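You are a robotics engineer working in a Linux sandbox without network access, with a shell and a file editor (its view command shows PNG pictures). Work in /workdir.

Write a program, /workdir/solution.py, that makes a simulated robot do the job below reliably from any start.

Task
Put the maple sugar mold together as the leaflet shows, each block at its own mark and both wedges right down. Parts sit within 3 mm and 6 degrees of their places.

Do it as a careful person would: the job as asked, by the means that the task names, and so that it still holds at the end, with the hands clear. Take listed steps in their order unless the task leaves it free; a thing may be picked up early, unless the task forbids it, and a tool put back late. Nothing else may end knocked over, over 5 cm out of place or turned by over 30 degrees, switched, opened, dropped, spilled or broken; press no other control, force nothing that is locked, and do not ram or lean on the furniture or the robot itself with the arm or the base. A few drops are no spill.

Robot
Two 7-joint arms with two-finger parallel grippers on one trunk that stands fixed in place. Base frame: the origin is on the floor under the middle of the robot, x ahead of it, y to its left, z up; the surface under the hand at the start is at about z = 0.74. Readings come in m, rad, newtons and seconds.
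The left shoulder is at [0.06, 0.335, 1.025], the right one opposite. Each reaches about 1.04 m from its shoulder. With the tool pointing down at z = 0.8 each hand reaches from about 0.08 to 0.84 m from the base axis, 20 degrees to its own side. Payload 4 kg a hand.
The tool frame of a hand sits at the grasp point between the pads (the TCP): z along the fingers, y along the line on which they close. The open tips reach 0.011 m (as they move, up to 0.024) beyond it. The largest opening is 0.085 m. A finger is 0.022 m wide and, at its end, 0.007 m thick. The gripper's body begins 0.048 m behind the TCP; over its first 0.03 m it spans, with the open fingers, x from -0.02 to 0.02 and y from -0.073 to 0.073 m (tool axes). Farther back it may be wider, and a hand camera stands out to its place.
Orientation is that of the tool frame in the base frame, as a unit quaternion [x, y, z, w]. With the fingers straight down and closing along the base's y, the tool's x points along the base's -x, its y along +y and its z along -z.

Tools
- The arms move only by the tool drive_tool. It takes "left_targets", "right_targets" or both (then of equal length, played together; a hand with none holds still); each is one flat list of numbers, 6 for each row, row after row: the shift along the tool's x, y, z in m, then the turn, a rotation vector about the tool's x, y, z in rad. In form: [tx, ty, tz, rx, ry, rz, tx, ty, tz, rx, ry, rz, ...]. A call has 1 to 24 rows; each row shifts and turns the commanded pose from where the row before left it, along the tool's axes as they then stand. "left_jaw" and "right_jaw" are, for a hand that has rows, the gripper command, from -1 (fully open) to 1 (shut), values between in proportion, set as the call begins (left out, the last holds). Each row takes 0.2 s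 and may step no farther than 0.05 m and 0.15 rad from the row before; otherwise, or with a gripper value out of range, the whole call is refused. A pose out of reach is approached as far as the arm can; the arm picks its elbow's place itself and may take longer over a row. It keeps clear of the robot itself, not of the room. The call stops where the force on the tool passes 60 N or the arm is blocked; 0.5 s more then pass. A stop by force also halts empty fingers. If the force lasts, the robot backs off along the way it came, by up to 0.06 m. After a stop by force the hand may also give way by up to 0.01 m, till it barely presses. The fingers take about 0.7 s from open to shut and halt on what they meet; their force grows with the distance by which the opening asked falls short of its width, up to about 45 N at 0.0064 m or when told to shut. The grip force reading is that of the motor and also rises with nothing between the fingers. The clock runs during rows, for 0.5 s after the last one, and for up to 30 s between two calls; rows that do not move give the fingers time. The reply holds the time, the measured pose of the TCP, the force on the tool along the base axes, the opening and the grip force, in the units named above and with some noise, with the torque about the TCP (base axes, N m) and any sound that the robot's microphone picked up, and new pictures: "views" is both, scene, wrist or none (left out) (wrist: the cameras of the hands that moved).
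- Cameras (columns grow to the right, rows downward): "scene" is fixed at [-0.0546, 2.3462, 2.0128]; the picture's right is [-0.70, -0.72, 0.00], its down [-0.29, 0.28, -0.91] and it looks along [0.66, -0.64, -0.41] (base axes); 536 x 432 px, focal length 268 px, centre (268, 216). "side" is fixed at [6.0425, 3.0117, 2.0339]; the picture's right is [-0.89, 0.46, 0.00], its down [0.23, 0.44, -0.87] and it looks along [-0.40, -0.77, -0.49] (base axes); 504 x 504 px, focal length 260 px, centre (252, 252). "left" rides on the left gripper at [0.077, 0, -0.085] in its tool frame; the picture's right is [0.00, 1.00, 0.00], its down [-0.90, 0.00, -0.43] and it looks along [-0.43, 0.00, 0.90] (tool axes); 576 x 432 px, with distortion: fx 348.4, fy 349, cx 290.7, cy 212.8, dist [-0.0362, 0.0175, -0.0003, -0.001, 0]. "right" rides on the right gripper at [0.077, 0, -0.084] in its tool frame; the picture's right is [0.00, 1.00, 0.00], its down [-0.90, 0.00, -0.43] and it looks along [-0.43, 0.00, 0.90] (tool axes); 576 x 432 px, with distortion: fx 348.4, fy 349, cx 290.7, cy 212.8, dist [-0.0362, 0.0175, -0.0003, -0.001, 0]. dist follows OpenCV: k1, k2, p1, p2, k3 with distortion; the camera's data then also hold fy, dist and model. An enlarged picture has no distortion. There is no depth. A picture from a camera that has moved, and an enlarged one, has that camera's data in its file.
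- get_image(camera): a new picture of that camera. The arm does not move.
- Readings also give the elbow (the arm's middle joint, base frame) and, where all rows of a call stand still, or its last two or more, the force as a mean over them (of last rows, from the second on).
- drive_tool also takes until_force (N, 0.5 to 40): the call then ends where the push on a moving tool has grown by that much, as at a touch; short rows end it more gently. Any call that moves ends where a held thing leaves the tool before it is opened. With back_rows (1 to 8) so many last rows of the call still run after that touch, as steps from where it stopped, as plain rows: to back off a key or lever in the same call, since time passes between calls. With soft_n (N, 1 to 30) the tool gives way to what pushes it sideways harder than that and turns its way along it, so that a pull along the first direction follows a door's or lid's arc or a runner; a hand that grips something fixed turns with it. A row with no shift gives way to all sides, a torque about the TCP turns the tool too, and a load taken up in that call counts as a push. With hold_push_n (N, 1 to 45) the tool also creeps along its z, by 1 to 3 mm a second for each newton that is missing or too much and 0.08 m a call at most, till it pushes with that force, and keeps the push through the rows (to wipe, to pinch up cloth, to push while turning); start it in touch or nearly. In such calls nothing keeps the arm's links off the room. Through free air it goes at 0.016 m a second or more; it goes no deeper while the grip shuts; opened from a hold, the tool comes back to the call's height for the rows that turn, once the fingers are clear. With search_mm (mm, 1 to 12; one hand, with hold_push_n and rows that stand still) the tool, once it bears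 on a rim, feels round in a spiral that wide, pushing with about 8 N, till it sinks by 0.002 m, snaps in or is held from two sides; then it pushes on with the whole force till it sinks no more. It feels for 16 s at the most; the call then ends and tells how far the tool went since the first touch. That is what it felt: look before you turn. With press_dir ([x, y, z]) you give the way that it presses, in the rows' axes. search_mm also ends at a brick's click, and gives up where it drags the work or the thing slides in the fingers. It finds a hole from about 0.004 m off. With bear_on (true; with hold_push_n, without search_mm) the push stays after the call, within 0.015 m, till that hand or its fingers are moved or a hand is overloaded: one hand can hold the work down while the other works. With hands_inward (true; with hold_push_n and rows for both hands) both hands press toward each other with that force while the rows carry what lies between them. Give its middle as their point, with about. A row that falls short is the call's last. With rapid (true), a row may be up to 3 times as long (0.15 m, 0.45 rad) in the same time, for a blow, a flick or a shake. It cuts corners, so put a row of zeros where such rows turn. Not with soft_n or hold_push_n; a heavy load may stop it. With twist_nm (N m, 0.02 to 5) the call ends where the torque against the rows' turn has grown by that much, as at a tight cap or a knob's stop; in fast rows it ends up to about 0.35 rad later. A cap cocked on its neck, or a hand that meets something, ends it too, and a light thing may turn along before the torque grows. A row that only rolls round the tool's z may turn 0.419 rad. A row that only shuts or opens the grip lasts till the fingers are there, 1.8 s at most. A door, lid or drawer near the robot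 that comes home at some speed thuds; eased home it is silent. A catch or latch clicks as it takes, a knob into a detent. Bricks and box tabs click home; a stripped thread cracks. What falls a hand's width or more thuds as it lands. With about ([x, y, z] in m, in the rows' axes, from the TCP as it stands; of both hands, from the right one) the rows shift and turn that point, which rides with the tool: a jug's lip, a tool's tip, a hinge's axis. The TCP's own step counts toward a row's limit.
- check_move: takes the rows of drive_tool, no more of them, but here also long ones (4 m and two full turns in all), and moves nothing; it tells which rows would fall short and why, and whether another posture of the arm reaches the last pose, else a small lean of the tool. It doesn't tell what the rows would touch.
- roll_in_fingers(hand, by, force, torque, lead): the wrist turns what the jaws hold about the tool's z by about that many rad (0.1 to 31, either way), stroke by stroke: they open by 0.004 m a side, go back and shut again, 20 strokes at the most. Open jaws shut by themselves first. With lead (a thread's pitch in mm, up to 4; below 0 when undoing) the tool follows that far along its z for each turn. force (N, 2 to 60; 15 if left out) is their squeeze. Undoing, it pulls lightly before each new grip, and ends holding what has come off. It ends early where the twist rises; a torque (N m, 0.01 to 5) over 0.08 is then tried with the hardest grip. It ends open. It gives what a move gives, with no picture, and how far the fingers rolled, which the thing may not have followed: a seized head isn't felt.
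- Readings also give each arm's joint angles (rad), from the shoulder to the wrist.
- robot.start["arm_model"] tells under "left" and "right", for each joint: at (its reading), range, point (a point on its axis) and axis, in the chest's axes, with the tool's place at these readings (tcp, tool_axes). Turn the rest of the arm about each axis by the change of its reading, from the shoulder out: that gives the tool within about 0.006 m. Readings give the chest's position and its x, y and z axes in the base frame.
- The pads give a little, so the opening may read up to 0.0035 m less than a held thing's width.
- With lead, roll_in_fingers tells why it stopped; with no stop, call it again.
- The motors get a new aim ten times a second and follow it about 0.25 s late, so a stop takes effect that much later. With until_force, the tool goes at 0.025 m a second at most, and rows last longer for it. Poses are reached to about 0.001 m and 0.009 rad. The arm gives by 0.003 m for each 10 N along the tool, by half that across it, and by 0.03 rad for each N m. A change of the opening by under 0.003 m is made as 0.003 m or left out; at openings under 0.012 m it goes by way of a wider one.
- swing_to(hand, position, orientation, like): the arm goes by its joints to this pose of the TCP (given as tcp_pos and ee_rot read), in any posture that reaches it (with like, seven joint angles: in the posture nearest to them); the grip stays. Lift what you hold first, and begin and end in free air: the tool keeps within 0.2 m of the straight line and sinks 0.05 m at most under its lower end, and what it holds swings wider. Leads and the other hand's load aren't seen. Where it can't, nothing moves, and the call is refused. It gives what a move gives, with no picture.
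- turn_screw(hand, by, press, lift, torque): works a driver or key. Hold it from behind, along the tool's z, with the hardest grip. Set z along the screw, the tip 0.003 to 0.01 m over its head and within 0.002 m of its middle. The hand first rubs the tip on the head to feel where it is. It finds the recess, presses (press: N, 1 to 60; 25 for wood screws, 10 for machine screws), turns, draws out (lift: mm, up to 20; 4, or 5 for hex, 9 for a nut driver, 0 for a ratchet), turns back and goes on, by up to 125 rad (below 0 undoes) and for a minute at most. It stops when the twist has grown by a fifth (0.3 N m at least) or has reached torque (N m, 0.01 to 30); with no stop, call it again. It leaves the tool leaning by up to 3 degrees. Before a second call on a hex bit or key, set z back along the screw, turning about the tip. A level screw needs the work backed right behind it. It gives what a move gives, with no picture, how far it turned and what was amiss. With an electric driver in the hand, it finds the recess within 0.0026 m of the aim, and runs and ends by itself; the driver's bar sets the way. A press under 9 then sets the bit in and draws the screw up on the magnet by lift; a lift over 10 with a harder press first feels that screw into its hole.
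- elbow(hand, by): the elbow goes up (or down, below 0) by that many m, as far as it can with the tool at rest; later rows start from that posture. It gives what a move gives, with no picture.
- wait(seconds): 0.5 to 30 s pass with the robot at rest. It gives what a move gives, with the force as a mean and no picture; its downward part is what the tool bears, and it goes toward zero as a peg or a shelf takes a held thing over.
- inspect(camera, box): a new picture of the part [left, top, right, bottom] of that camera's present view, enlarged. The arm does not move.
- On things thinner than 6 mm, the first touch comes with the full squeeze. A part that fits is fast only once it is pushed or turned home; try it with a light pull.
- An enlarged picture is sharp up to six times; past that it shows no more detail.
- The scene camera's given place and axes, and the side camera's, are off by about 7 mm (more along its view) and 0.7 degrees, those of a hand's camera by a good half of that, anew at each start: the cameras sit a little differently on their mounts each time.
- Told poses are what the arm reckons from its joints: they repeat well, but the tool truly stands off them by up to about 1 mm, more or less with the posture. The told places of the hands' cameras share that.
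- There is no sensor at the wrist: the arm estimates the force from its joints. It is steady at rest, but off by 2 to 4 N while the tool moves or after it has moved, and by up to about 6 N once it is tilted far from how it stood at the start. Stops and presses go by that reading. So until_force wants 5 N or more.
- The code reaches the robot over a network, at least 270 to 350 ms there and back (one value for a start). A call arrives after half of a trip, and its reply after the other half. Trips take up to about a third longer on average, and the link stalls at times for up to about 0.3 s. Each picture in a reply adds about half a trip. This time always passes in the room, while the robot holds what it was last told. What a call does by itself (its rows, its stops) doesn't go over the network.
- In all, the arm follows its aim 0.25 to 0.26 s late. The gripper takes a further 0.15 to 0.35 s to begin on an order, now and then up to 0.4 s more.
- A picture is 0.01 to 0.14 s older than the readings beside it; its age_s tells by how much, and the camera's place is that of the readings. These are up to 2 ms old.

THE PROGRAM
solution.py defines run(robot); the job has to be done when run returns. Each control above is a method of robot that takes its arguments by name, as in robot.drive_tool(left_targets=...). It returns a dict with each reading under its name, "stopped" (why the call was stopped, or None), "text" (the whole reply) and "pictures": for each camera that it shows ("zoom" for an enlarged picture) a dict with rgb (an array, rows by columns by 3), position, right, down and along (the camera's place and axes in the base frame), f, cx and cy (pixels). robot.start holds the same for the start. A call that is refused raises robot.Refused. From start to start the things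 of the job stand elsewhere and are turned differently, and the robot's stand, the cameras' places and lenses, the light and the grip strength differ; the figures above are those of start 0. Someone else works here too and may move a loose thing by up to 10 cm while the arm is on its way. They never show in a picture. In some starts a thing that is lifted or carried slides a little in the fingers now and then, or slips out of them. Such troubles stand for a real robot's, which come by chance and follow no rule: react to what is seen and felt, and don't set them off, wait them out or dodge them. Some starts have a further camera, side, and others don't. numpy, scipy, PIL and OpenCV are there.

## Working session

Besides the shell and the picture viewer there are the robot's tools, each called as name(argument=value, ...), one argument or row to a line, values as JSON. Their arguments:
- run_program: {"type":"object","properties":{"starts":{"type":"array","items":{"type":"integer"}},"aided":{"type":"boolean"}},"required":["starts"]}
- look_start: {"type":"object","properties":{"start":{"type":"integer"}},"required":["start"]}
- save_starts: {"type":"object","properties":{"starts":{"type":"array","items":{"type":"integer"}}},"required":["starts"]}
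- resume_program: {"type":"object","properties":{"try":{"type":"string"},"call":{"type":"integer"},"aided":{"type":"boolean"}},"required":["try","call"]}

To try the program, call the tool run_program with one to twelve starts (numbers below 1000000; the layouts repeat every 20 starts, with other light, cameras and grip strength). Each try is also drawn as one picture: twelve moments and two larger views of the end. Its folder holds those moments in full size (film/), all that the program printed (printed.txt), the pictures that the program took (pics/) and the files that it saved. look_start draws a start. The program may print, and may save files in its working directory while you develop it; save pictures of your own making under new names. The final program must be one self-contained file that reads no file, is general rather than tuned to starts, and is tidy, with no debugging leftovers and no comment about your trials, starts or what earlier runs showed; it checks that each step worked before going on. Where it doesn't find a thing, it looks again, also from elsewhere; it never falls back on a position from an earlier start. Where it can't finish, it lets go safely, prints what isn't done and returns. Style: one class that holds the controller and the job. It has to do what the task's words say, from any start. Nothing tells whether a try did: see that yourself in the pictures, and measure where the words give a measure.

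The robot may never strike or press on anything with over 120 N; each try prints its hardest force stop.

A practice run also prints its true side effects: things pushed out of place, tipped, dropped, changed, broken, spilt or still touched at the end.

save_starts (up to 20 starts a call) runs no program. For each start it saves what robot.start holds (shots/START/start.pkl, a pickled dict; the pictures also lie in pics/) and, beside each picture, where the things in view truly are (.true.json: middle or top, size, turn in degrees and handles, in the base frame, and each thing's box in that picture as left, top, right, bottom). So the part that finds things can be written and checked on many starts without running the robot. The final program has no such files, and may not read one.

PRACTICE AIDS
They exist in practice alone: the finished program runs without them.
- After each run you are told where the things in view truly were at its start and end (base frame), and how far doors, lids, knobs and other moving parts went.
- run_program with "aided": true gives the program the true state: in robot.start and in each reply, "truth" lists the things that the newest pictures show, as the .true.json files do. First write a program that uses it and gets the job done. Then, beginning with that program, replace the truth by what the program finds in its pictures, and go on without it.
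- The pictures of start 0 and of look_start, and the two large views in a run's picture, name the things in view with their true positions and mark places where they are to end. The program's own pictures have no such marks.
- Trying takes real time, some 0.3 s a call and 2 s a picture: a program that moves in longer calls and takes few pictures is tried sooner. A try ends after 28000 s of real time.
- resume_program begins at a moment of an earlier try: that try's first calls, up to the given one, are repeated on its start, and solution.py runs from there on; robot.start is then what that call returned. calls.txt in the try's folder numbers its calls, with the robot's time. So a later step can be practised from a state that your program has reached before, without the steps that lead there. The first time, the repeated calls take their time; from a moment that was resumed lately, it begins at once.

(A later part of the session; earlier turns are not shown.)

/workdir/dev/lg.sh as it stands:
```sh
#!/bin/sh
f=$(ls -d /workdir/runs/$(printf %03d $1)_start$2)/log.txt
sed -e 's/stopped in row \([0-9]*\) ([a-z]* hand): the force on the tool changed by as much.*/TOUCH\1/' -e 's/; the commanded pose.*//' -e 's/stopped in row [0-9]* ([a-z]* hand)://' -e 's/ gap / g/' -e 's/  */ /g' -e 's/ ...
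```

```bash
cd /workdir && dev/lg.sh 25 101 | grep -v "drive\|CHECK \|offset\|   at\| at \|check " | sed -n '20,$p' | awk '/^ pic/{p=$2; next} /see /{if($2=="base"||$4=="n1")next} {print p":"$0}' | cut -c1-160 | head -130
```

```text
: + divider [611.21 -245.12 782.23] [90. 0. 0.] 
: + divider [611.33 -365.46 781.85] [90. 0. 0.] 
: + divider [611.17 -305.33 782.1 ] [90. 0. -0.] 
: + tree [439.18 -325.54 746.82] [3. -0. -0.] 
: + heart [455.6 -190.93 755.43] [-135. -0. 16.] 
: + star [508.17 -305.39 757.47] [-90. 0. 0.] 
: + wedge [680.59 353.64 782.88] [-87. -2. -0.] 
: + wedge [681.32 284.66 783.28] [91. 0. 0.] 
: + yoke [619.37 247.59 773.85] [0. -0. -0.] 
: + yoke [617.79 391.06 773.97] [0. 0. -0.] 
:CHECKPOINT 46
:CHOOSE base left [] cost 1.20 tip [-87. 3.5 39.5] dir [0. 0. -1.] w 64 [78. 74.] lean [0. 0.] of 800 0.5s
13:CHECKPOINT 63
13:CHOOSE tree right ['tree block'] cost 1.18 tip [0. 0. 6.5] dir [0. 0. -1.] w 54 [76. 64.] lean [0. 0.] of 2276 1.0s
14: see tree 0.90 277 n5 [-0.93 0.93 0.14 0.17 0.18 -0.04]
15: see tree 0.91 265 n1 [-0.18 0.02 0.1 0.16 0.04 -0.08]
16: see tree 0.89 269 n1 [0.13 0.62 0.47 0.13 0.1 -0.48]
16:CHECKPOINT 80
16:CHOOSE tree right ['tree block'] cost 0.00 tip [0.14 -0.61 6.24] dir [0. -0. -1.] w 54 [64.] lean [0.] of 1 0.0s
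16:DROP tree [0.5 -0.13 0.8 ] 7 14
16:SAID Setback: the tree slipped out of the right hand.
16:CHECKPOINT 85
16:RECOVER
19:STOCK 26s missing {} lost False table 0.7401
19: + heart [453.7 -193.68 754.64] [-138. 7. 12.] 
19: + tree [491.5 -162.68 759.72] [149. 1. -147.] 
19:CHECKPOINT 99
19:CHOOSE none of 0 0.0s
19:PASS 0.1s tree left [] cost 1.43 tip [0. 2.01 15.51] dir [0. 0.26 0.97] w 48 [70.] lean [18.] 
19: -> tree right ['tree block'] cost 1.90 tip [0. 0. 1.5] dir [0. 0. -1.] w 54 [64.] lean [0.] 
19:CHOOSE tree left [] cost 1.43 tip [0. 2.01 15.51] dir [0. 0.26 0.97] w 48 [70.] lean [18.] of 1 0.0s
20: see tree 0.95 190 n7 [0.08 0.55 0.73 0.4 0.56 -0.06]
21: see tree 0.92 190 n1 [0.36 0.07 0.07 0.19 0.06 -0.04]
22: see tree 0.90 170 n1 [1.44 -0.36 0.07 -0.08 0.65 -0.2 ]
22:CHECKPOINT 117
22:CHOOSE none of 0 0.0s
22:PASS 0.1s tree left [] cost 0.05 tip [1.3 1.53 15.37] dir [-0.01 0.26 0.96] w 48 [] lean [] 
22: -> tree right ['tree block'] cost 2.20 tip [0. 0. 1.5] dir [0. 0. -1.] w 54 [64.] lean [0.] 
22:HAND_OVER
23: see tree 0.94 170 n1 [-0.07 -0.23 -0.16 0.08 -0.06 0.06]
24: see tree 0.83 247 n7 [-1.09 2.56 1.56 33.42 176.7 -0.41]
25: see tree 0.86 251 n1 [-0.27 -0.46 0.18 0.12 -0.05 -0.15]
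26: see tree 0.83 269 n1 [0.28 -0.28 0.65 0.54 0.18 -0.54]
26:CHECKPOINT 140
26:CHOOSE tree right ['tree block'] cost 1.35 tip [0.24 -0.69 1.65] dir [-0.01 -0.01 -1. ] w 54 [64.] lean [1.] of 1 0.0s
27: see tree 0.90 269 n1 [-0.01 -0.05 0.08 -0.13 0.12 0.02]
28: see tree 0.88 269 n1 [0. 0.01 0.02 0.09 0.1 -0. ]
29: see tree 0.88 269 n1 [-0. 0.12 -0.14 0.12 -0.1 -0.05]
30: see tree 0.87 196 n1 [0.04 -0.02 0.02 0.02 -0.24 0.06]
31:SEATED tree block
31:CHECKPOINT 162
31:CHOOSE star right ['star block'] cost 1.14 tip [0. -0. 4.5] dir [0. -0. -1.] w 48 [70. 58.] lean [0. 0.] of 1566 0.2s
32:SAID Setback: the star is not where it was.
32:CHECKPOINT 168
32:RECOVER
33:STOCK 0s missing {} lost False table 0.7401
33:CHECKPOINT 253
33:CHOOSE star right ['star block'] cost 1.26 tip [0. -0. 4.5] dir [0. -0. -1.] w 48 [70. 58.] lean [0. 0.] of 1566 0.1s
34:SAID Setback: the star is not where it was.
34:CHECKPOINT 259
34:RECOVER
35:STOCK 0s missing {} lost False table 0.7401
35:CHECKPOINT 344
35:CHOOSE star right ['star block'] cost 1.38 tip [0. -0. 4.5] dir [0. -0. -1.] w 48 [70. 58.] lean [0. 0.] of 1566 0.1s
36:SAID Setback: the star is not where it was.
36:CHECKPOINT 350
36:RECOVER
37:STOCK 0s missing {} lost False table 0.7401
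37:CHECKPOINT 435
37:CHOOSE star right ['star block'] cost 1.21 tip [0. -0. 6.5] dir [0. -0. -1.] w 48 [70. 58.] lean [0. 0.] of 1566 0.1s
38:SAID Setback: the star is not where it was.
38:CHECKPOINT 441
38:RECOVER
39:STOCK 0s missing {} lost False table 0.7401
39:SURVEY
39: SWING t: 466.9
39:left_tcp_pos: [0.3796, 0.4206, 1.0197]
39:left_ee_rot: [-0.565, 0.825, -0.002, 0.0]
39:left_wrist_force: [0.0, -1.2, 0.3]
39:left_ft_torque: [0.2, 0.14, -0.02]
39:left_finger_gap: 0.06
39:left_grasp_force: 0.0
39:left_joint angles: [-0.948, 0.15, -0.752, 1.831, 0.105, 1.203, 2.103]
39:left_elbow: [0.0879, 0.381
49:STOCK 19s missing {} lost False table 0.7401
49: + leaflet [835.39 -89.14 876.74] [-88. -0. -1.] 
49: + side [506.69 318.26 774.56] [-89. -0. 0.] 
49: + side [558.48 318.79 774.69] [91. -0. -0.] 
49: + divider [611.21 -365.33 782.03] [90. -0. 0.] 
49: + divider [611.2 -305.15 782. ] [-90. 1. 0.] 
49: + divider [610.83 -245.14 781.93] [90. -0. 0.] 
49: + heart [453.53 -193.66 756.01] [-139. 7. 11.] 
49: + star [531.69 -382.89 757.38] [-96. -0. 0.] 
49: + wedge [681.49 284.89 782.49] [-90. -0. 0.] 
49: + wedge [680.7 355.01 782.5 ] [-88. 0. -0.] 
49: + yoke [619.19 247.57 773.92] [0. -0. -0.] 
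49: + yoke [617.51 391.08 774.39] [0. -0. -0.] 
49:CHECKPOINT 576
49:CHOOSE star right ['star block'] cost 1.45 tip [0. 6. 6.5] dir [0. -0. -1.] w 48 [70. 58.] lean [0. 0.] of 1290 0.1s
50: see star 0.94 248 n5 [-1.15 1.04 0.41 -0.06 -0.19 -0.2 ]
51: see star 0.93 280 n1 [-0.18 0.1 0.32 0.06 -0.03 0.05]
52: see star 0.90 263 n1 [-0.17 0.82 0.19 0.33 0.18 0.23]
52:CHECKPOINT 593
52:CHOOSE star right ['star block'] cost 0.37 tip [0.75 6.04 6.99] dir [0. 0. -1.] w 48 [58.] lean [0.] of 1 0.0s
53: see star 0.87 263 n1 [-0.1 0.09 0.01 0.2 0.14 0.09]
54: see star 0.83 263 n1 [0.08 0.03 0.01 -0.04 -0.16 -0.14]
55: see star 0.82 263 n1 [-0.03 0.1 0.02 0.14 0.13 -0.09]
56: see star 0.85 229 n1 [0.25 0.05 0.1 0.14 -0.49 -0.08]
57:SEATED star block
57:CHECKPOINT 613
57:CHOOSE heart left ['heart block'] cost 1.34 tip [0. 0. 4.5] dir [0. 0. -1.] w 54 [76. 64.] lean [13. 0.] of 800 0.3s
58: see heart 0.99 268 n5 [-2.96 -0.19 -1.15 -0.39 0.31 -0.21]
59: see heart 0.97 268 n1 [-0.37 0.18 0.43 -0.06 -0.01 0.01]
60: see heart 0.92 249 n1 [-1.08 1.07 -0.02 -0.76 0.28 -0.35]
60:CHECKPOINT 630
60:CHOOSE heart left ['heart block'] cost 0.13 tip [-0.24 1.5 4.42] dir [-0.02 -0. -1. ] w 54 [64.] lean [1.] of 1 0.0s
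61: see heart 0.85 249 n1 [0.01 -0.06 -0.03 -0.02 0.15 -0.11]
62: see heart 0.83 249 n1 [-0.07 -0.09 -0.11 -0.1 0.16 -0.08]
63: see heart 0.89 212 n1 [-0.06 -0.07 -0.05 -0.02 0.01 0.02]
64:SEATED heart block
64:CHECKPOINT 647
64:CHOOSE side left ['marked-edge side'] cost 0.68 tip [-12. 0. 21.5] dir [0. 0. -1.] w 18 [40. 28.] lean [0. 0.] of 2834 1.0s
65: see side 0.89 394 n3 [0.68 0.78 -1.13 -0.01 0.16 0.05]
66: see side 0.85 294 n1 [0.46 -0.41 0.75 -0.18 -0.01 -0.09]
67: see side 0.84 186 n1 [1.69 -0.01 0.15 -0.15 0.2 -0.08]
67:CHECKPOINT 663
67:CHOOSE side left ['marked-edge side'] cost 0.16 tip [-11.6 1.71 22.1 ] dir [0. -0. -1.] w 18 [28.] lean [0.] of 2 0.0s
68: see side 0.90 184 n1 [-0.46 0.47 -2.02 0.69 0.9 0.11]
69: see side 0.87 180 n1 [-0.11 0.04 -0.05 0.05 0.16 0.01]
70: see side 0.83 161 n1 [-0.15 0.16 0.07 0.31 0.21 0.02]
```

```bash
cd /workdir && wc -l src/*.py && cat src/e_job.py | sed -n 1,420p
```

```text
  198 src/a_geom.py
  286 src/b_parts.py
  117 src/c_vision.py
  256 src/d_search.py
  918 src/e_job.py
 1775 total


# ---------------------------------------------------------------- the job

TABLE = 0.74                    # about the table's height; it is measured at the base
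BENCH_GAP, BENCH_HEIGHT = 0.04, 0.31
HOVER = 0.07                    # from this far behind a grasp the hand looks at the part
PARKED = {hand: shift(0.38, 0.42 * way, 1.02) @ turn('z', 1.2 * way) @ DOWN for hand, way in HANDS.items()}
USUAL_JOINTS = np.array([-0.6, 0.2, -0.4, 1.8, 0.1, 1.2, 2.1])      # of a parked arm, with room at every joint
OTHER = {'left': 'right', 'right': 'left'}

# Survey views for the left hand, mirrored for the right: aim x and y, distance, and heading and lean in degrees.
TOURS = [
    [(0.60, 0.34, 0.43, 12, 22), (0.60, 0.0, 0.40, -12, 34), (0.59, 0.0, 0.38, 35, 12), (0.58, 0.0, 0.36, 85, 25),
     (0.60, 0.33, 0.42, 70, 30)],
    [(0.44, 0.32, 0.40, 30, 5), (0.72, 0.44, 0.36, 35, 25), (0.70, 0.06, 0.36, 5, 28), (0.44, 0.0, 0.36, -75, 25),
     (0.42, 0.0, 0.34, 120, 12), (0.52, 0.44, 0.40, 110, 20)],
]


class MoldBuilder:
    """Finds the parts with the hand cameras and sets them into the mold, one by one, looking at every step.

    A step that goes wrong raises RuntimeError; the job then backs off, looks round and takes it up again.
    """

    def __init__(self, robot):
        self.robot, self.tool = robot, {}
        self.note(robot.start)
        pictures = robot.start['pictures']
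        self.told_mount = {hand: inverse(self.tool[hand]) @ self.camera_pose(pictures[hand]) for hand in HANDS}
        self.mount, self.picture_size = dict(self.told_mount), pictures['left']['rgb'].shape[:2]
        self.aim, self.held, self.active = dict(self.tool), dict.fromkeys(HANDS), 'right'
        self.things, self.steps = [], leaflet_steps()
        self.table, self.outline, self.left_edge = TABLE, None, np.inf
        self.mold_lost, self.base_moves, self.trouble_spot, self.setbacks = True, 0, None, 0
        self.rng, self.done = np.random.default_rng(0), False

    # ------------------------------------------------------------ what is known

    @property
    def base(self):
        return next((thing for thing in self.things if thing.kind == 'base'), None)

    def add(self, kind, pose):
        self.things.append(Record(kind=kind, shape=SHAPES[kind], pose=pose, seat=None))

    def forget(self, thing):
        self.things = [other for other in self.things if other is not thing]

    def at_seat(self, name):
        return next((thing for thing in self.things if thing.seat and thing.seat.name == name), None)

    def open_seats(self):
        """The empty seats of the first step that is not finished."""
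        empty = ([seat for seat in step if not self.at_seat(seat.name)] for step in self.steps)
        return next(filter(None, empty), [])

    def mold(self):
        return [self.base, *(thing for thing in self.things if thing.seat)] if self.base else []

    def mold_shape(self):
        into = inverse(self.base.pose)
        return joined('mold', [(thing.shape, into @ thing.pose) for thing in self.mold()])

    def loose(self):
        """The things that are neither part of the mold nor in a hand."""
        taken = (*self.mold(), *self.held.values())
        return [thing for thing in self.things if not any(thing is other for other in taken)]

    def bodies(self, *left_out):
        """Everything that stands on the table, as pairs of shape and pose."""
        return [(thing.shape, thing.pose) for thing in self.mold() + self.loose()
                if not any(thing is other for other in left_out)]

    def carried(self, hand):
        thing = self.held[hand]
        return [(thing.shape, thing.pose)] if thing else []

    def hand_body(self, hand):
        return [(hand_at(self.gap(hand)).whole, self.tool[hand])]

    def missing(self):
        counts = {kind: count - sum(thing.kind == kind for thing in self.things) for kind, count in STOCK.items()}
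        return {kind: count for kind, count in counts.items() if count}

    def move_mold(self, pose):
        """Notes a new pose of the base, and so of all that sits on it."""
        change = pose @ inverse(self.base.pose)
        for thing in self.mold():
            thing.pose = change @ thing.pose

    def seat_pose(self, seat):
        """Where the seat is now, going by the parts that it fits into."""
        into, mates = inverse(self.base.pose), filter(None, map(self.at_seat, seat.mates))
        twists = [twist_between(seat.pose, into @ mate.pose @ inverse(mate.seat.pose) @ seat.pose) for mate in mates]
        return self.base.pose @ nudged(seat.pose, np.mean(twists or [np.zeros(6)], 0) * [1, seat.follow, 1, 1, 1, 1])

    def offset_from(self, seat, thing):
        """How far the thing's corners stand off the seat, along the base's axes, in the nearest of its like poses."""
        places = apply(self.seat_pose(seat), thing.shape.corners)
        offsets = [(apply(thing.pose @ same, thing.shape.corners) - places) @ self.base.pose[:3, :3]
                   for same in SYMMETRIES[thing.kind]]
        return min(offsets, key=lambda offset: np.abs(offset).sum())

    def sits_in(self, seat, thing):
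        offset = self.offset_from(seat, thing)
        return offset[:, 2].mean() < 0.002 and np.abs(offset).max() < 0.004

    def started_part(self):
        """A loose part that stands in its seat and only wants pressing home, and that seat."""
        for thing, seat in itertools.product(self.loose(), self.open_seats()):
            if seat.release and seat.kind == thing.kind:
                offset = np.abs(self.offset_from(seat, thing))
                if offset[:, :2].mean(0).max() < 0.005 and offset.max() < seat.release + 0.012:
                    return thing, seat
        return None

    def room_for_hand(self, pose, gap, others):
        """How far the hand keeps from the others, from the table, and from the bench at the table's left end."""
        hand = hand_at(gap).whole
        _, y, z = apply(pose, hand.frame).T
        bench = np.maximum(self.left_edge + BENCH_GAP - y, z - self.table - BENCH_HEIGHT).min()
        return min(room_around(hand, pose, others), z.min() - self.table, bench)

    def room_for_part(self, shape, pose, others):
        return min(room_around(shape, pose, others), apply(pose, shape.corners)[:, 2].min() - self.table)

    def room_to_edge(self, shape, pose):
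        """How far the shape keeps from the table's edge."""
        return -(apply(pose, shape.corners)[:, :2] @ self.outline[:, :2].T + self.outline[:, 2]).max()

    # ------------------------------------------------------------ moving

    def note(self, reply):
        self.readings = reply
        for hand in HANDS:
            rotation = Rotation.from_quat(reply[f'{hand}_ee_rot']).as_matrix()
            self.tool[hand] = pose_of(reply[f'{hand}_tcp_pos'], rotation)

    def gap(self, hand):
        return self.readings[f'{hand}_finger_gap']

    def check_holds(self):
        """Moves the held things along with the hands, and makes sure that they are still there."""
        for hand, thing in self.held.items():
            if thing:
                thing.pose = self.tool[hand] @ thing.grip
                if self.gap(hand) < thing.width - 0.0045:
                    self.held[hand], self.active = None, hand
                    self.forget(thing)
                    raise RuntimeError(f'the {thing.kind} slipped out of the {hand} hand')

    def drive(self, hand, poses, gap=None, **options):
        """Drives through the poses until something stops the hand or it falls short."""
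        self.active, rows = hand, rows_through([self.aim[hand], *poses])
        if gap is not None:
            options[f'{hand}_jaw'] = float(np.clip(1 - 2 * gap / WIDEST, -1, 1))
        for first in range(0, len(rows), 24):
            options[f'{hand}_targets'] = np.ravel(rows[first:first + 24]).tolist()
            self.note(self.robot.drive_tool(**options))
            asked = poses[:first + 24][-1]
            self.follow_aim(hand, asked)
            self.check_holds()
            if self.readings['stopped'] or not self.is_near(hand, asked):
                return

    def is_near(self, hand, pose):
        distance, angle = apart(self.tool[hand], pose)
        return distance < 0.02 and angle < 0.15

    def follow_aim(self, hand, asked):
        """Keeps track of the commanded pose, from which rows count; the tool itself scatters round it."""
        error = twist_between(asked, self.tool[hand])
        lost = self.readings['stopped'] or np.linalg.norm(error[:3]) > 0.004 or np.linalg.norm(error[3:]) > 0.05
        self.aim[hand] = nudged(asked, error * (1 if lost else 0.2))

    def set_gap(self, hand, gap):
        self.drive(hand, [self.aim[hand]], gap)

    def settle(self, hand, target):
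        """Goes gently to a nearby pose."""
        for _ in range(2):
            self.drive(hand, glide(self.aim[hand], target, step=0.012, swivel=0.05))
            if apart(self.tool[hand], target)[0] < 0.0015:
                return

    def feel_toward(self, hand, target, force, step=0.002):
        """Moves straight toward the target until something pushes back, and tells how far it still is."""
        self.drive(hand, glide(self.aim[hand], target, step=step), until_force=force)
        return apart(self.tool[hand], target)[0]

    def feel_round(self, hand):
        """Feels round for the opening on whose rim the held part stands, and pushes it in."""
        down = -self.tool[hand][2, :3]
        self.drive(hand, [self.aim[hand]], hold_push_n=10, search_mm=2.5, press_dir=down.tolist())
        self.aim[hand] = self.tool[hand]

    def spins(self, hand, target):
        """The turns about the vertical that lead to the target and keep the last joint in its range."""
        start, roll = self.tool[hand], wrist_angles(hand, target)[2]
        shortest = wrapped(heading(target) - heading(start))
        swing = wrapped(bearing(hand, target) - bearing(hand, start))
        now = self.readings[f'{hand}_joint angles'][6]
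        rough = [swing - HANDS[hand] * (end - now) for end in roll + 2 * np.pi * np.arange(-1, 2) if abs(end) < 3.3]
        return sorted((spin + wrapped(shortest - spin) for spin in rough), key=abs)

    def can_follow(self, hand, way, then=()):
        """Asks the robot whether the arm can go along the way, and then through some more poses."""
        stride = int(np.ceil(len(way) / (24 - len(then))))
        rows = rows_through([self.aim[hand], *way[::-stride][::-1], *then])
        try:
            return 'fall short' not in self.robot.check_move(**{f'{hand}_targets': np.ravel(rows).tolist()})['text']
        except self.robot.Refused:
            return False

    def can_work_at(self, hand, pose, before):
        """Whether the arm can get to the pose by way of the one before it, with some turn of the wrist to spare."""
        start, then = self.tool[hand], [pose, pose @ turn('z', 0.1), pose @ turn('z', -0.1)]
        vias = [[before], [upright(raised(start, 0.05)), upright(before), before]]
        return any(self.can_follow(hand, way_through([start, *corners], spin), then)
                   for corners in vias for spin in self.spins(hand, before))

    def clear_ways(self, hand, target, gap):
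        """Ways on which the hand and what it holds keep clear of everything: the low and roomy ones first."""
        start, thing = self.tool[hand], self.held[hand]
        others = self.bodies() + self.hand_body(OTHER[hand]) + self.carried(OTHER[hand])
        opening = max(self.gap(hand), gap or 0)

        def room(pose):
            least = self.room_for_hand(pose, opening, others)
            return min(least, self.room_for_part(thing.shape, pose @ thing.grip, others)) if thing else least

        def aloft(pose, height, inward):
            pose = raised(pose, max(height - pose[2, 3], 0))
            wrist = wrist_from(hand, pose)
            spare = np.hypot(*wrist[:2]) - np.sqrt(max((ARM_LENGTH - 0.008) ** 2 - wrist[2] ** 2, 0.1))
            return raised(pose, -max(spare, inward), unit(wrist * [1, 1, 0])) if height > 0 else pose

        needed, tight = min(0.015, 0.9 * room(start), 0.9 * room(target)), []
        styles = ((0, False), (0, True), (0.06, False), (0.15, False), (0.1, True))
        for (inward, erect), spin in itertools.product(styles, self.spins(hand, target)):
            for height in [0] * (not inward) + list(self.table + np.arange(0.07, 0.32, 0.02)):
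                up, over = aloft(start, height, inward), aloft(target, height, inward)
                across = [aloft(upright(pose), height, inward) for pose in (start, target)] if erect else []
                way = way_through([start, up, *across, over, target], spin)
                tight.append((min(map(room, way)), way))
                if tight[-1][0] >= needed:
                    yield tight.pop()[1]
                    break
        tight.sort(key=lambda entry: -entry[0])
        yield from (way for least, way in tight[:8] if least > min(needed, 0.002) - 0.002)

    def try_travel(self, hand, target, gap=None):
        """Goes to the target if there is a clear way that the arm can follow, and tells whether there was."""
        way = next((way for way in self.clear_ways(hand, target, gap) if self.can_follow(hand, way)), None)
        if way:
            self.drive(hand, way, gap)
            if not self.is_near(hand, target):
                raise RuntimeError(f'the {hand} hand was held up on its way')
        return bool(way)

    def travel(self, hand, target, gap=None):
        if not self.try_travel(hand, target, gap):
            raise RuntimeError(f'there is no clear way for the {hand} hand')

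    def back_off(self, hand, distance):
        """Draws an empty hand back along its fingers, and lifts a full one straight up."""
        tool = self.tool[hand]
        target = raised(tool, distance) if self.held[hand] else tool @ shift(z=-distance)
        self.drive(hand, glide(self.aim[hand], target, step=0.012))

    def park(self, hand):
        """Takes the hand out of the way. There an arm that is wound up swings back into its usual posture."""
        rest = PARKED[hand]
        if self.is_near(hand, rest):
            return
        if not self.try_travel(hand, rest):
            self.travel(hand, pose_of(rest[:3, 3], self.tool[hand][:3, :3]))
        if not self.is_near(hand, rest) or np.abs(self.readings[f'{hand}_joint angles'] - USUAL_JOINTS).max() > 1.5:
            self.note(self.robot.swing_to(hand=hand, position=rest[:3, 3].tolist(), like=USUAL_JOINTS.tolist(),
                                          orientation=Rotation.from_matrix(rest[:3, :3]).as_quat().tolist()))
            self.aim[hand] = self.tool[hand]
            self.check_holds()

    # ------------------------------------------------------------ looking over the table

    @staticmethod
    def camera_pose(picture):
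        axes = np.array([picture['right'], picture['down'], picture['along']]).T
        return pose_of(picture['position'], Rotation.from_matrix(axes).as_matrix())

    def picture(self, hand):
        """A picture from the hand at rest. The camera's told axes give the tool's turn finer than the readings do."""
        self.note(self.robot.wait(seconds=0.5))
        picture = self.robot.inspect(camera=hand, box=[0, 0, *self.picture_size[::-1]])['pictures']['zoom']
        tool = self.tool[hand]
        tool[:3, :3] = self.camera_pose(picture)[:3, :3] @ self.told_mount[hand][:3, :3].T
        self.check_holds()
        return Record(image=cv2.GaussianBlur(picture['rgb'].astype(np.float32), (0, 0), 0.7), shares=None,
                      hand=hand, tool=tool, hand_bodies=[(hand_at(self.gap(hand)).jaws, tool)],
                      camera=tool @ self.mount[hand], focal=picture['f'],
                      centre=np.array([picture['cx'], picture['cy']]) - 0.5)

    def viewpoint(self, hand, point, distance, yaw, lean):
        """The tool pose from which the hand's camera looks at the point."""
        camera = shift(*point) @ turn('z', yaw) @ turn('y', -lean) @ DOWN @ turn('z', np.pi / 2) @ shift(z=-distance)
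        return camera @ inverse(self.mount[hand])

    def look_from(self, hand, poses):
        """A list with the view from the first of the poses that the hand can get to; empty if it gets to none."""
        self.park(OTHER[hand])
        poses = [pose for pose in poses if self.room_for_hand(pose, WIDEST, self.bodies()) > 0.025]
        if not any(self.try_travel(hand, pose, None if self.held[hand] else WIDEST) for pose in poses[:8]):
            return []
        view = self.picture(hand)
        view.hand_bodies += self.carried(hand)
        return [view]

    def survey(self, views=()):
        """Looks over the table, from further places if need be, until every part is accounted for."""
        views, scatter = list(views), 0.015 * bool(self.setbacks)
        for hand in HANDS:
            self.park(hand)
        for stations in TOURS:
            for (hand, way), (x, y, distance, yaw, lean) in itertools.product(reversed(HANDS.items()), stations):
                aim = np.array([x, y * way, self.table]) + self.rng.normal(size=3) * (scatter, scatter, 0)
                views += self.look_from(hand, [self.viewpoint(hand, aim, distance, yaw * way * DEG, lean * DEG)])
            if not self.base:
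                hull = table_outline(views, self.table)
                self.outline, self.left_edge = hull.equations, hull.max_bound[1]
            self.take_stock(views, (0.2, -0.72), (1.05, 0.72), 0.02 + 0.04 * bool(self.setbacks))
            if not self.mold_lost and not set(self.missing()) - set(FITTINGS):
                return

    def look_round(self, spot):
        """Looks closely at a spot on the table from several sides, and takes stock there."""
        point = np.array([*spot[:2], self.table + 0.02])
        hand = min(HANDS, key=lambda hand: np.linalg.norm(point - SHOULDER[hand]) + 0.25 * bool(self.held[hand]))
        ahead, views = np.arctan2(*(point - SHOULDER[hand])[1::-1]), []
        for swings, leans in (((-55, -40, -25), (28, 38)), ((25, 40), (8, 18, 28, 40)), ((70, 55, 40), (28, 38))):
            poses = [self.viewpoint(hand, point, distance, ahead + swing * HANDS[hand] * DEG, lean * DEG)
                     for swing, lean, distance in itertools.product(swings, leans, (0.32, 0.27))]
            views += self.look_from(hand, [pose for pose in poses if strain(hand, pose) < 1.8])
        if views:
            self.take_stock(views, point[:2] - 0.22, point[:2] + 0.22, 0.07)
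        return views

    def take_stock(self, views, low, high, headroom):
        """Checks the known things against the views, and searches them for the rest between two corners."""
        def search_space():
            return colour_space(views, (*low, self.table + 0.002), (*high, self.table + 0.07 + headroom), headroom)

        def in_view(shape, pose):
            return sum(share_in_view(view, shape, pose) for view in views) > 1.5

        space = search_space()
        if not self.base:
            for pose in find(views, space, SHAPES['base'], 1, []):
                self.set_up(views, pose)
                space = search_space()
        elif self.mold_lost or in_view(self.base.shape, self.base.pose):
            self.find_mold(views, space)
        if self.mold_lost:
            return
        for thing in self.mold()[1:]:
            if self.seen_seated(best_views(views, thing.shape, thing.pose, 3), thing, thing.seat) is False:
                thing.seat = None
        for thing in self.loose():
            if in_view(thing.shape, thing.pose):
                fit = best_fit(views, thing.shape, thing.pose, self.bodies(thing))
                if fit.merit > 0.6:
                    thing.pose = fit.pose
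                elif thing.kind not in FITTINGS:
                    self.forget(thing)
        for kind, count in self.missing().items():
            for pose in find(views, space, SHAPES[kind], count, self.bodies()):
                self.add(kind, pose)
        for seat in itertools.chain(*self.steps):
            for thing in self.loose():
                if seat.kind == thing.kind and not self.at_seat(seat.name) and self.sits_in(seat, thing):
                    self.mark_seated(thing, seat)

    def set_up(self, views, base):
        """Learns the cameras' true mounts from the views of the base, and the table's height and outline."""
        twists, base = calibrate(views, base, TABLE)
        self.mount = {hand: nudged(self.mount[hand], twists[hand]) for hand in HANDS}
        for view in views:
            view.camera = view.tool @ self.mount[view.hand]
        self.add('base', base)
        self.table, self.mold_lost = base[2, 3], False

    def find_mold(self, views, space):
        """Finds the base with all that sits on it: where it was, or else anywhere in the space."""
        shape, others = self.mold_shape(), self.bodies(*self.mold())
        fit = best_fit(views, shape, levelled(self.base.pose), others)
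        poses = [fit.pose] if fit.merit > 0.5 else find(views, space, shape, 1, others)
        self.mold_lost = not poses
        for pose in poses:
            self.move_mold(pose)

    def mark_seated(self, thing, seat):
        thing.pose, thing.seat = self.seat_pose(seat), seat

    def seen_seated(self, views, thing, seat):
        """Whether the views show the thing in the seat, the right way round; None where they show too little of it."""
        others = self.bodies(thing)
        fit = fit_pose(views, thing.shape, self.seat_pose(seat), [0.001, 0.001, 0.003, 0.01, 0.01, 0.01], others)
        if fit.count < 50 * len(views):
            return None
        fit, _ = turned_right(views, thing.shape, fit, others)
        return fit.support > 0.62 and self.sits_in(seat, Record(kind=thing.kind, shape=thing.shape, pose=fit.pose))

    # ------------------------------------------------------------ close looks

    def see_thing(self, view, thing, slack, others):
        """Finds a thing again near where it was, and tells the turn by which it had been mistaken."""
        shape, depth = thing.shape, slack / 2 + 0.0005
        fits = [fit_pose([view], shape, thing.pose, [wide, wide, depth, 5 * depth, 5 * depth, 12 * wide], others)
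                for wide in sorted({0.002, slack})]
```

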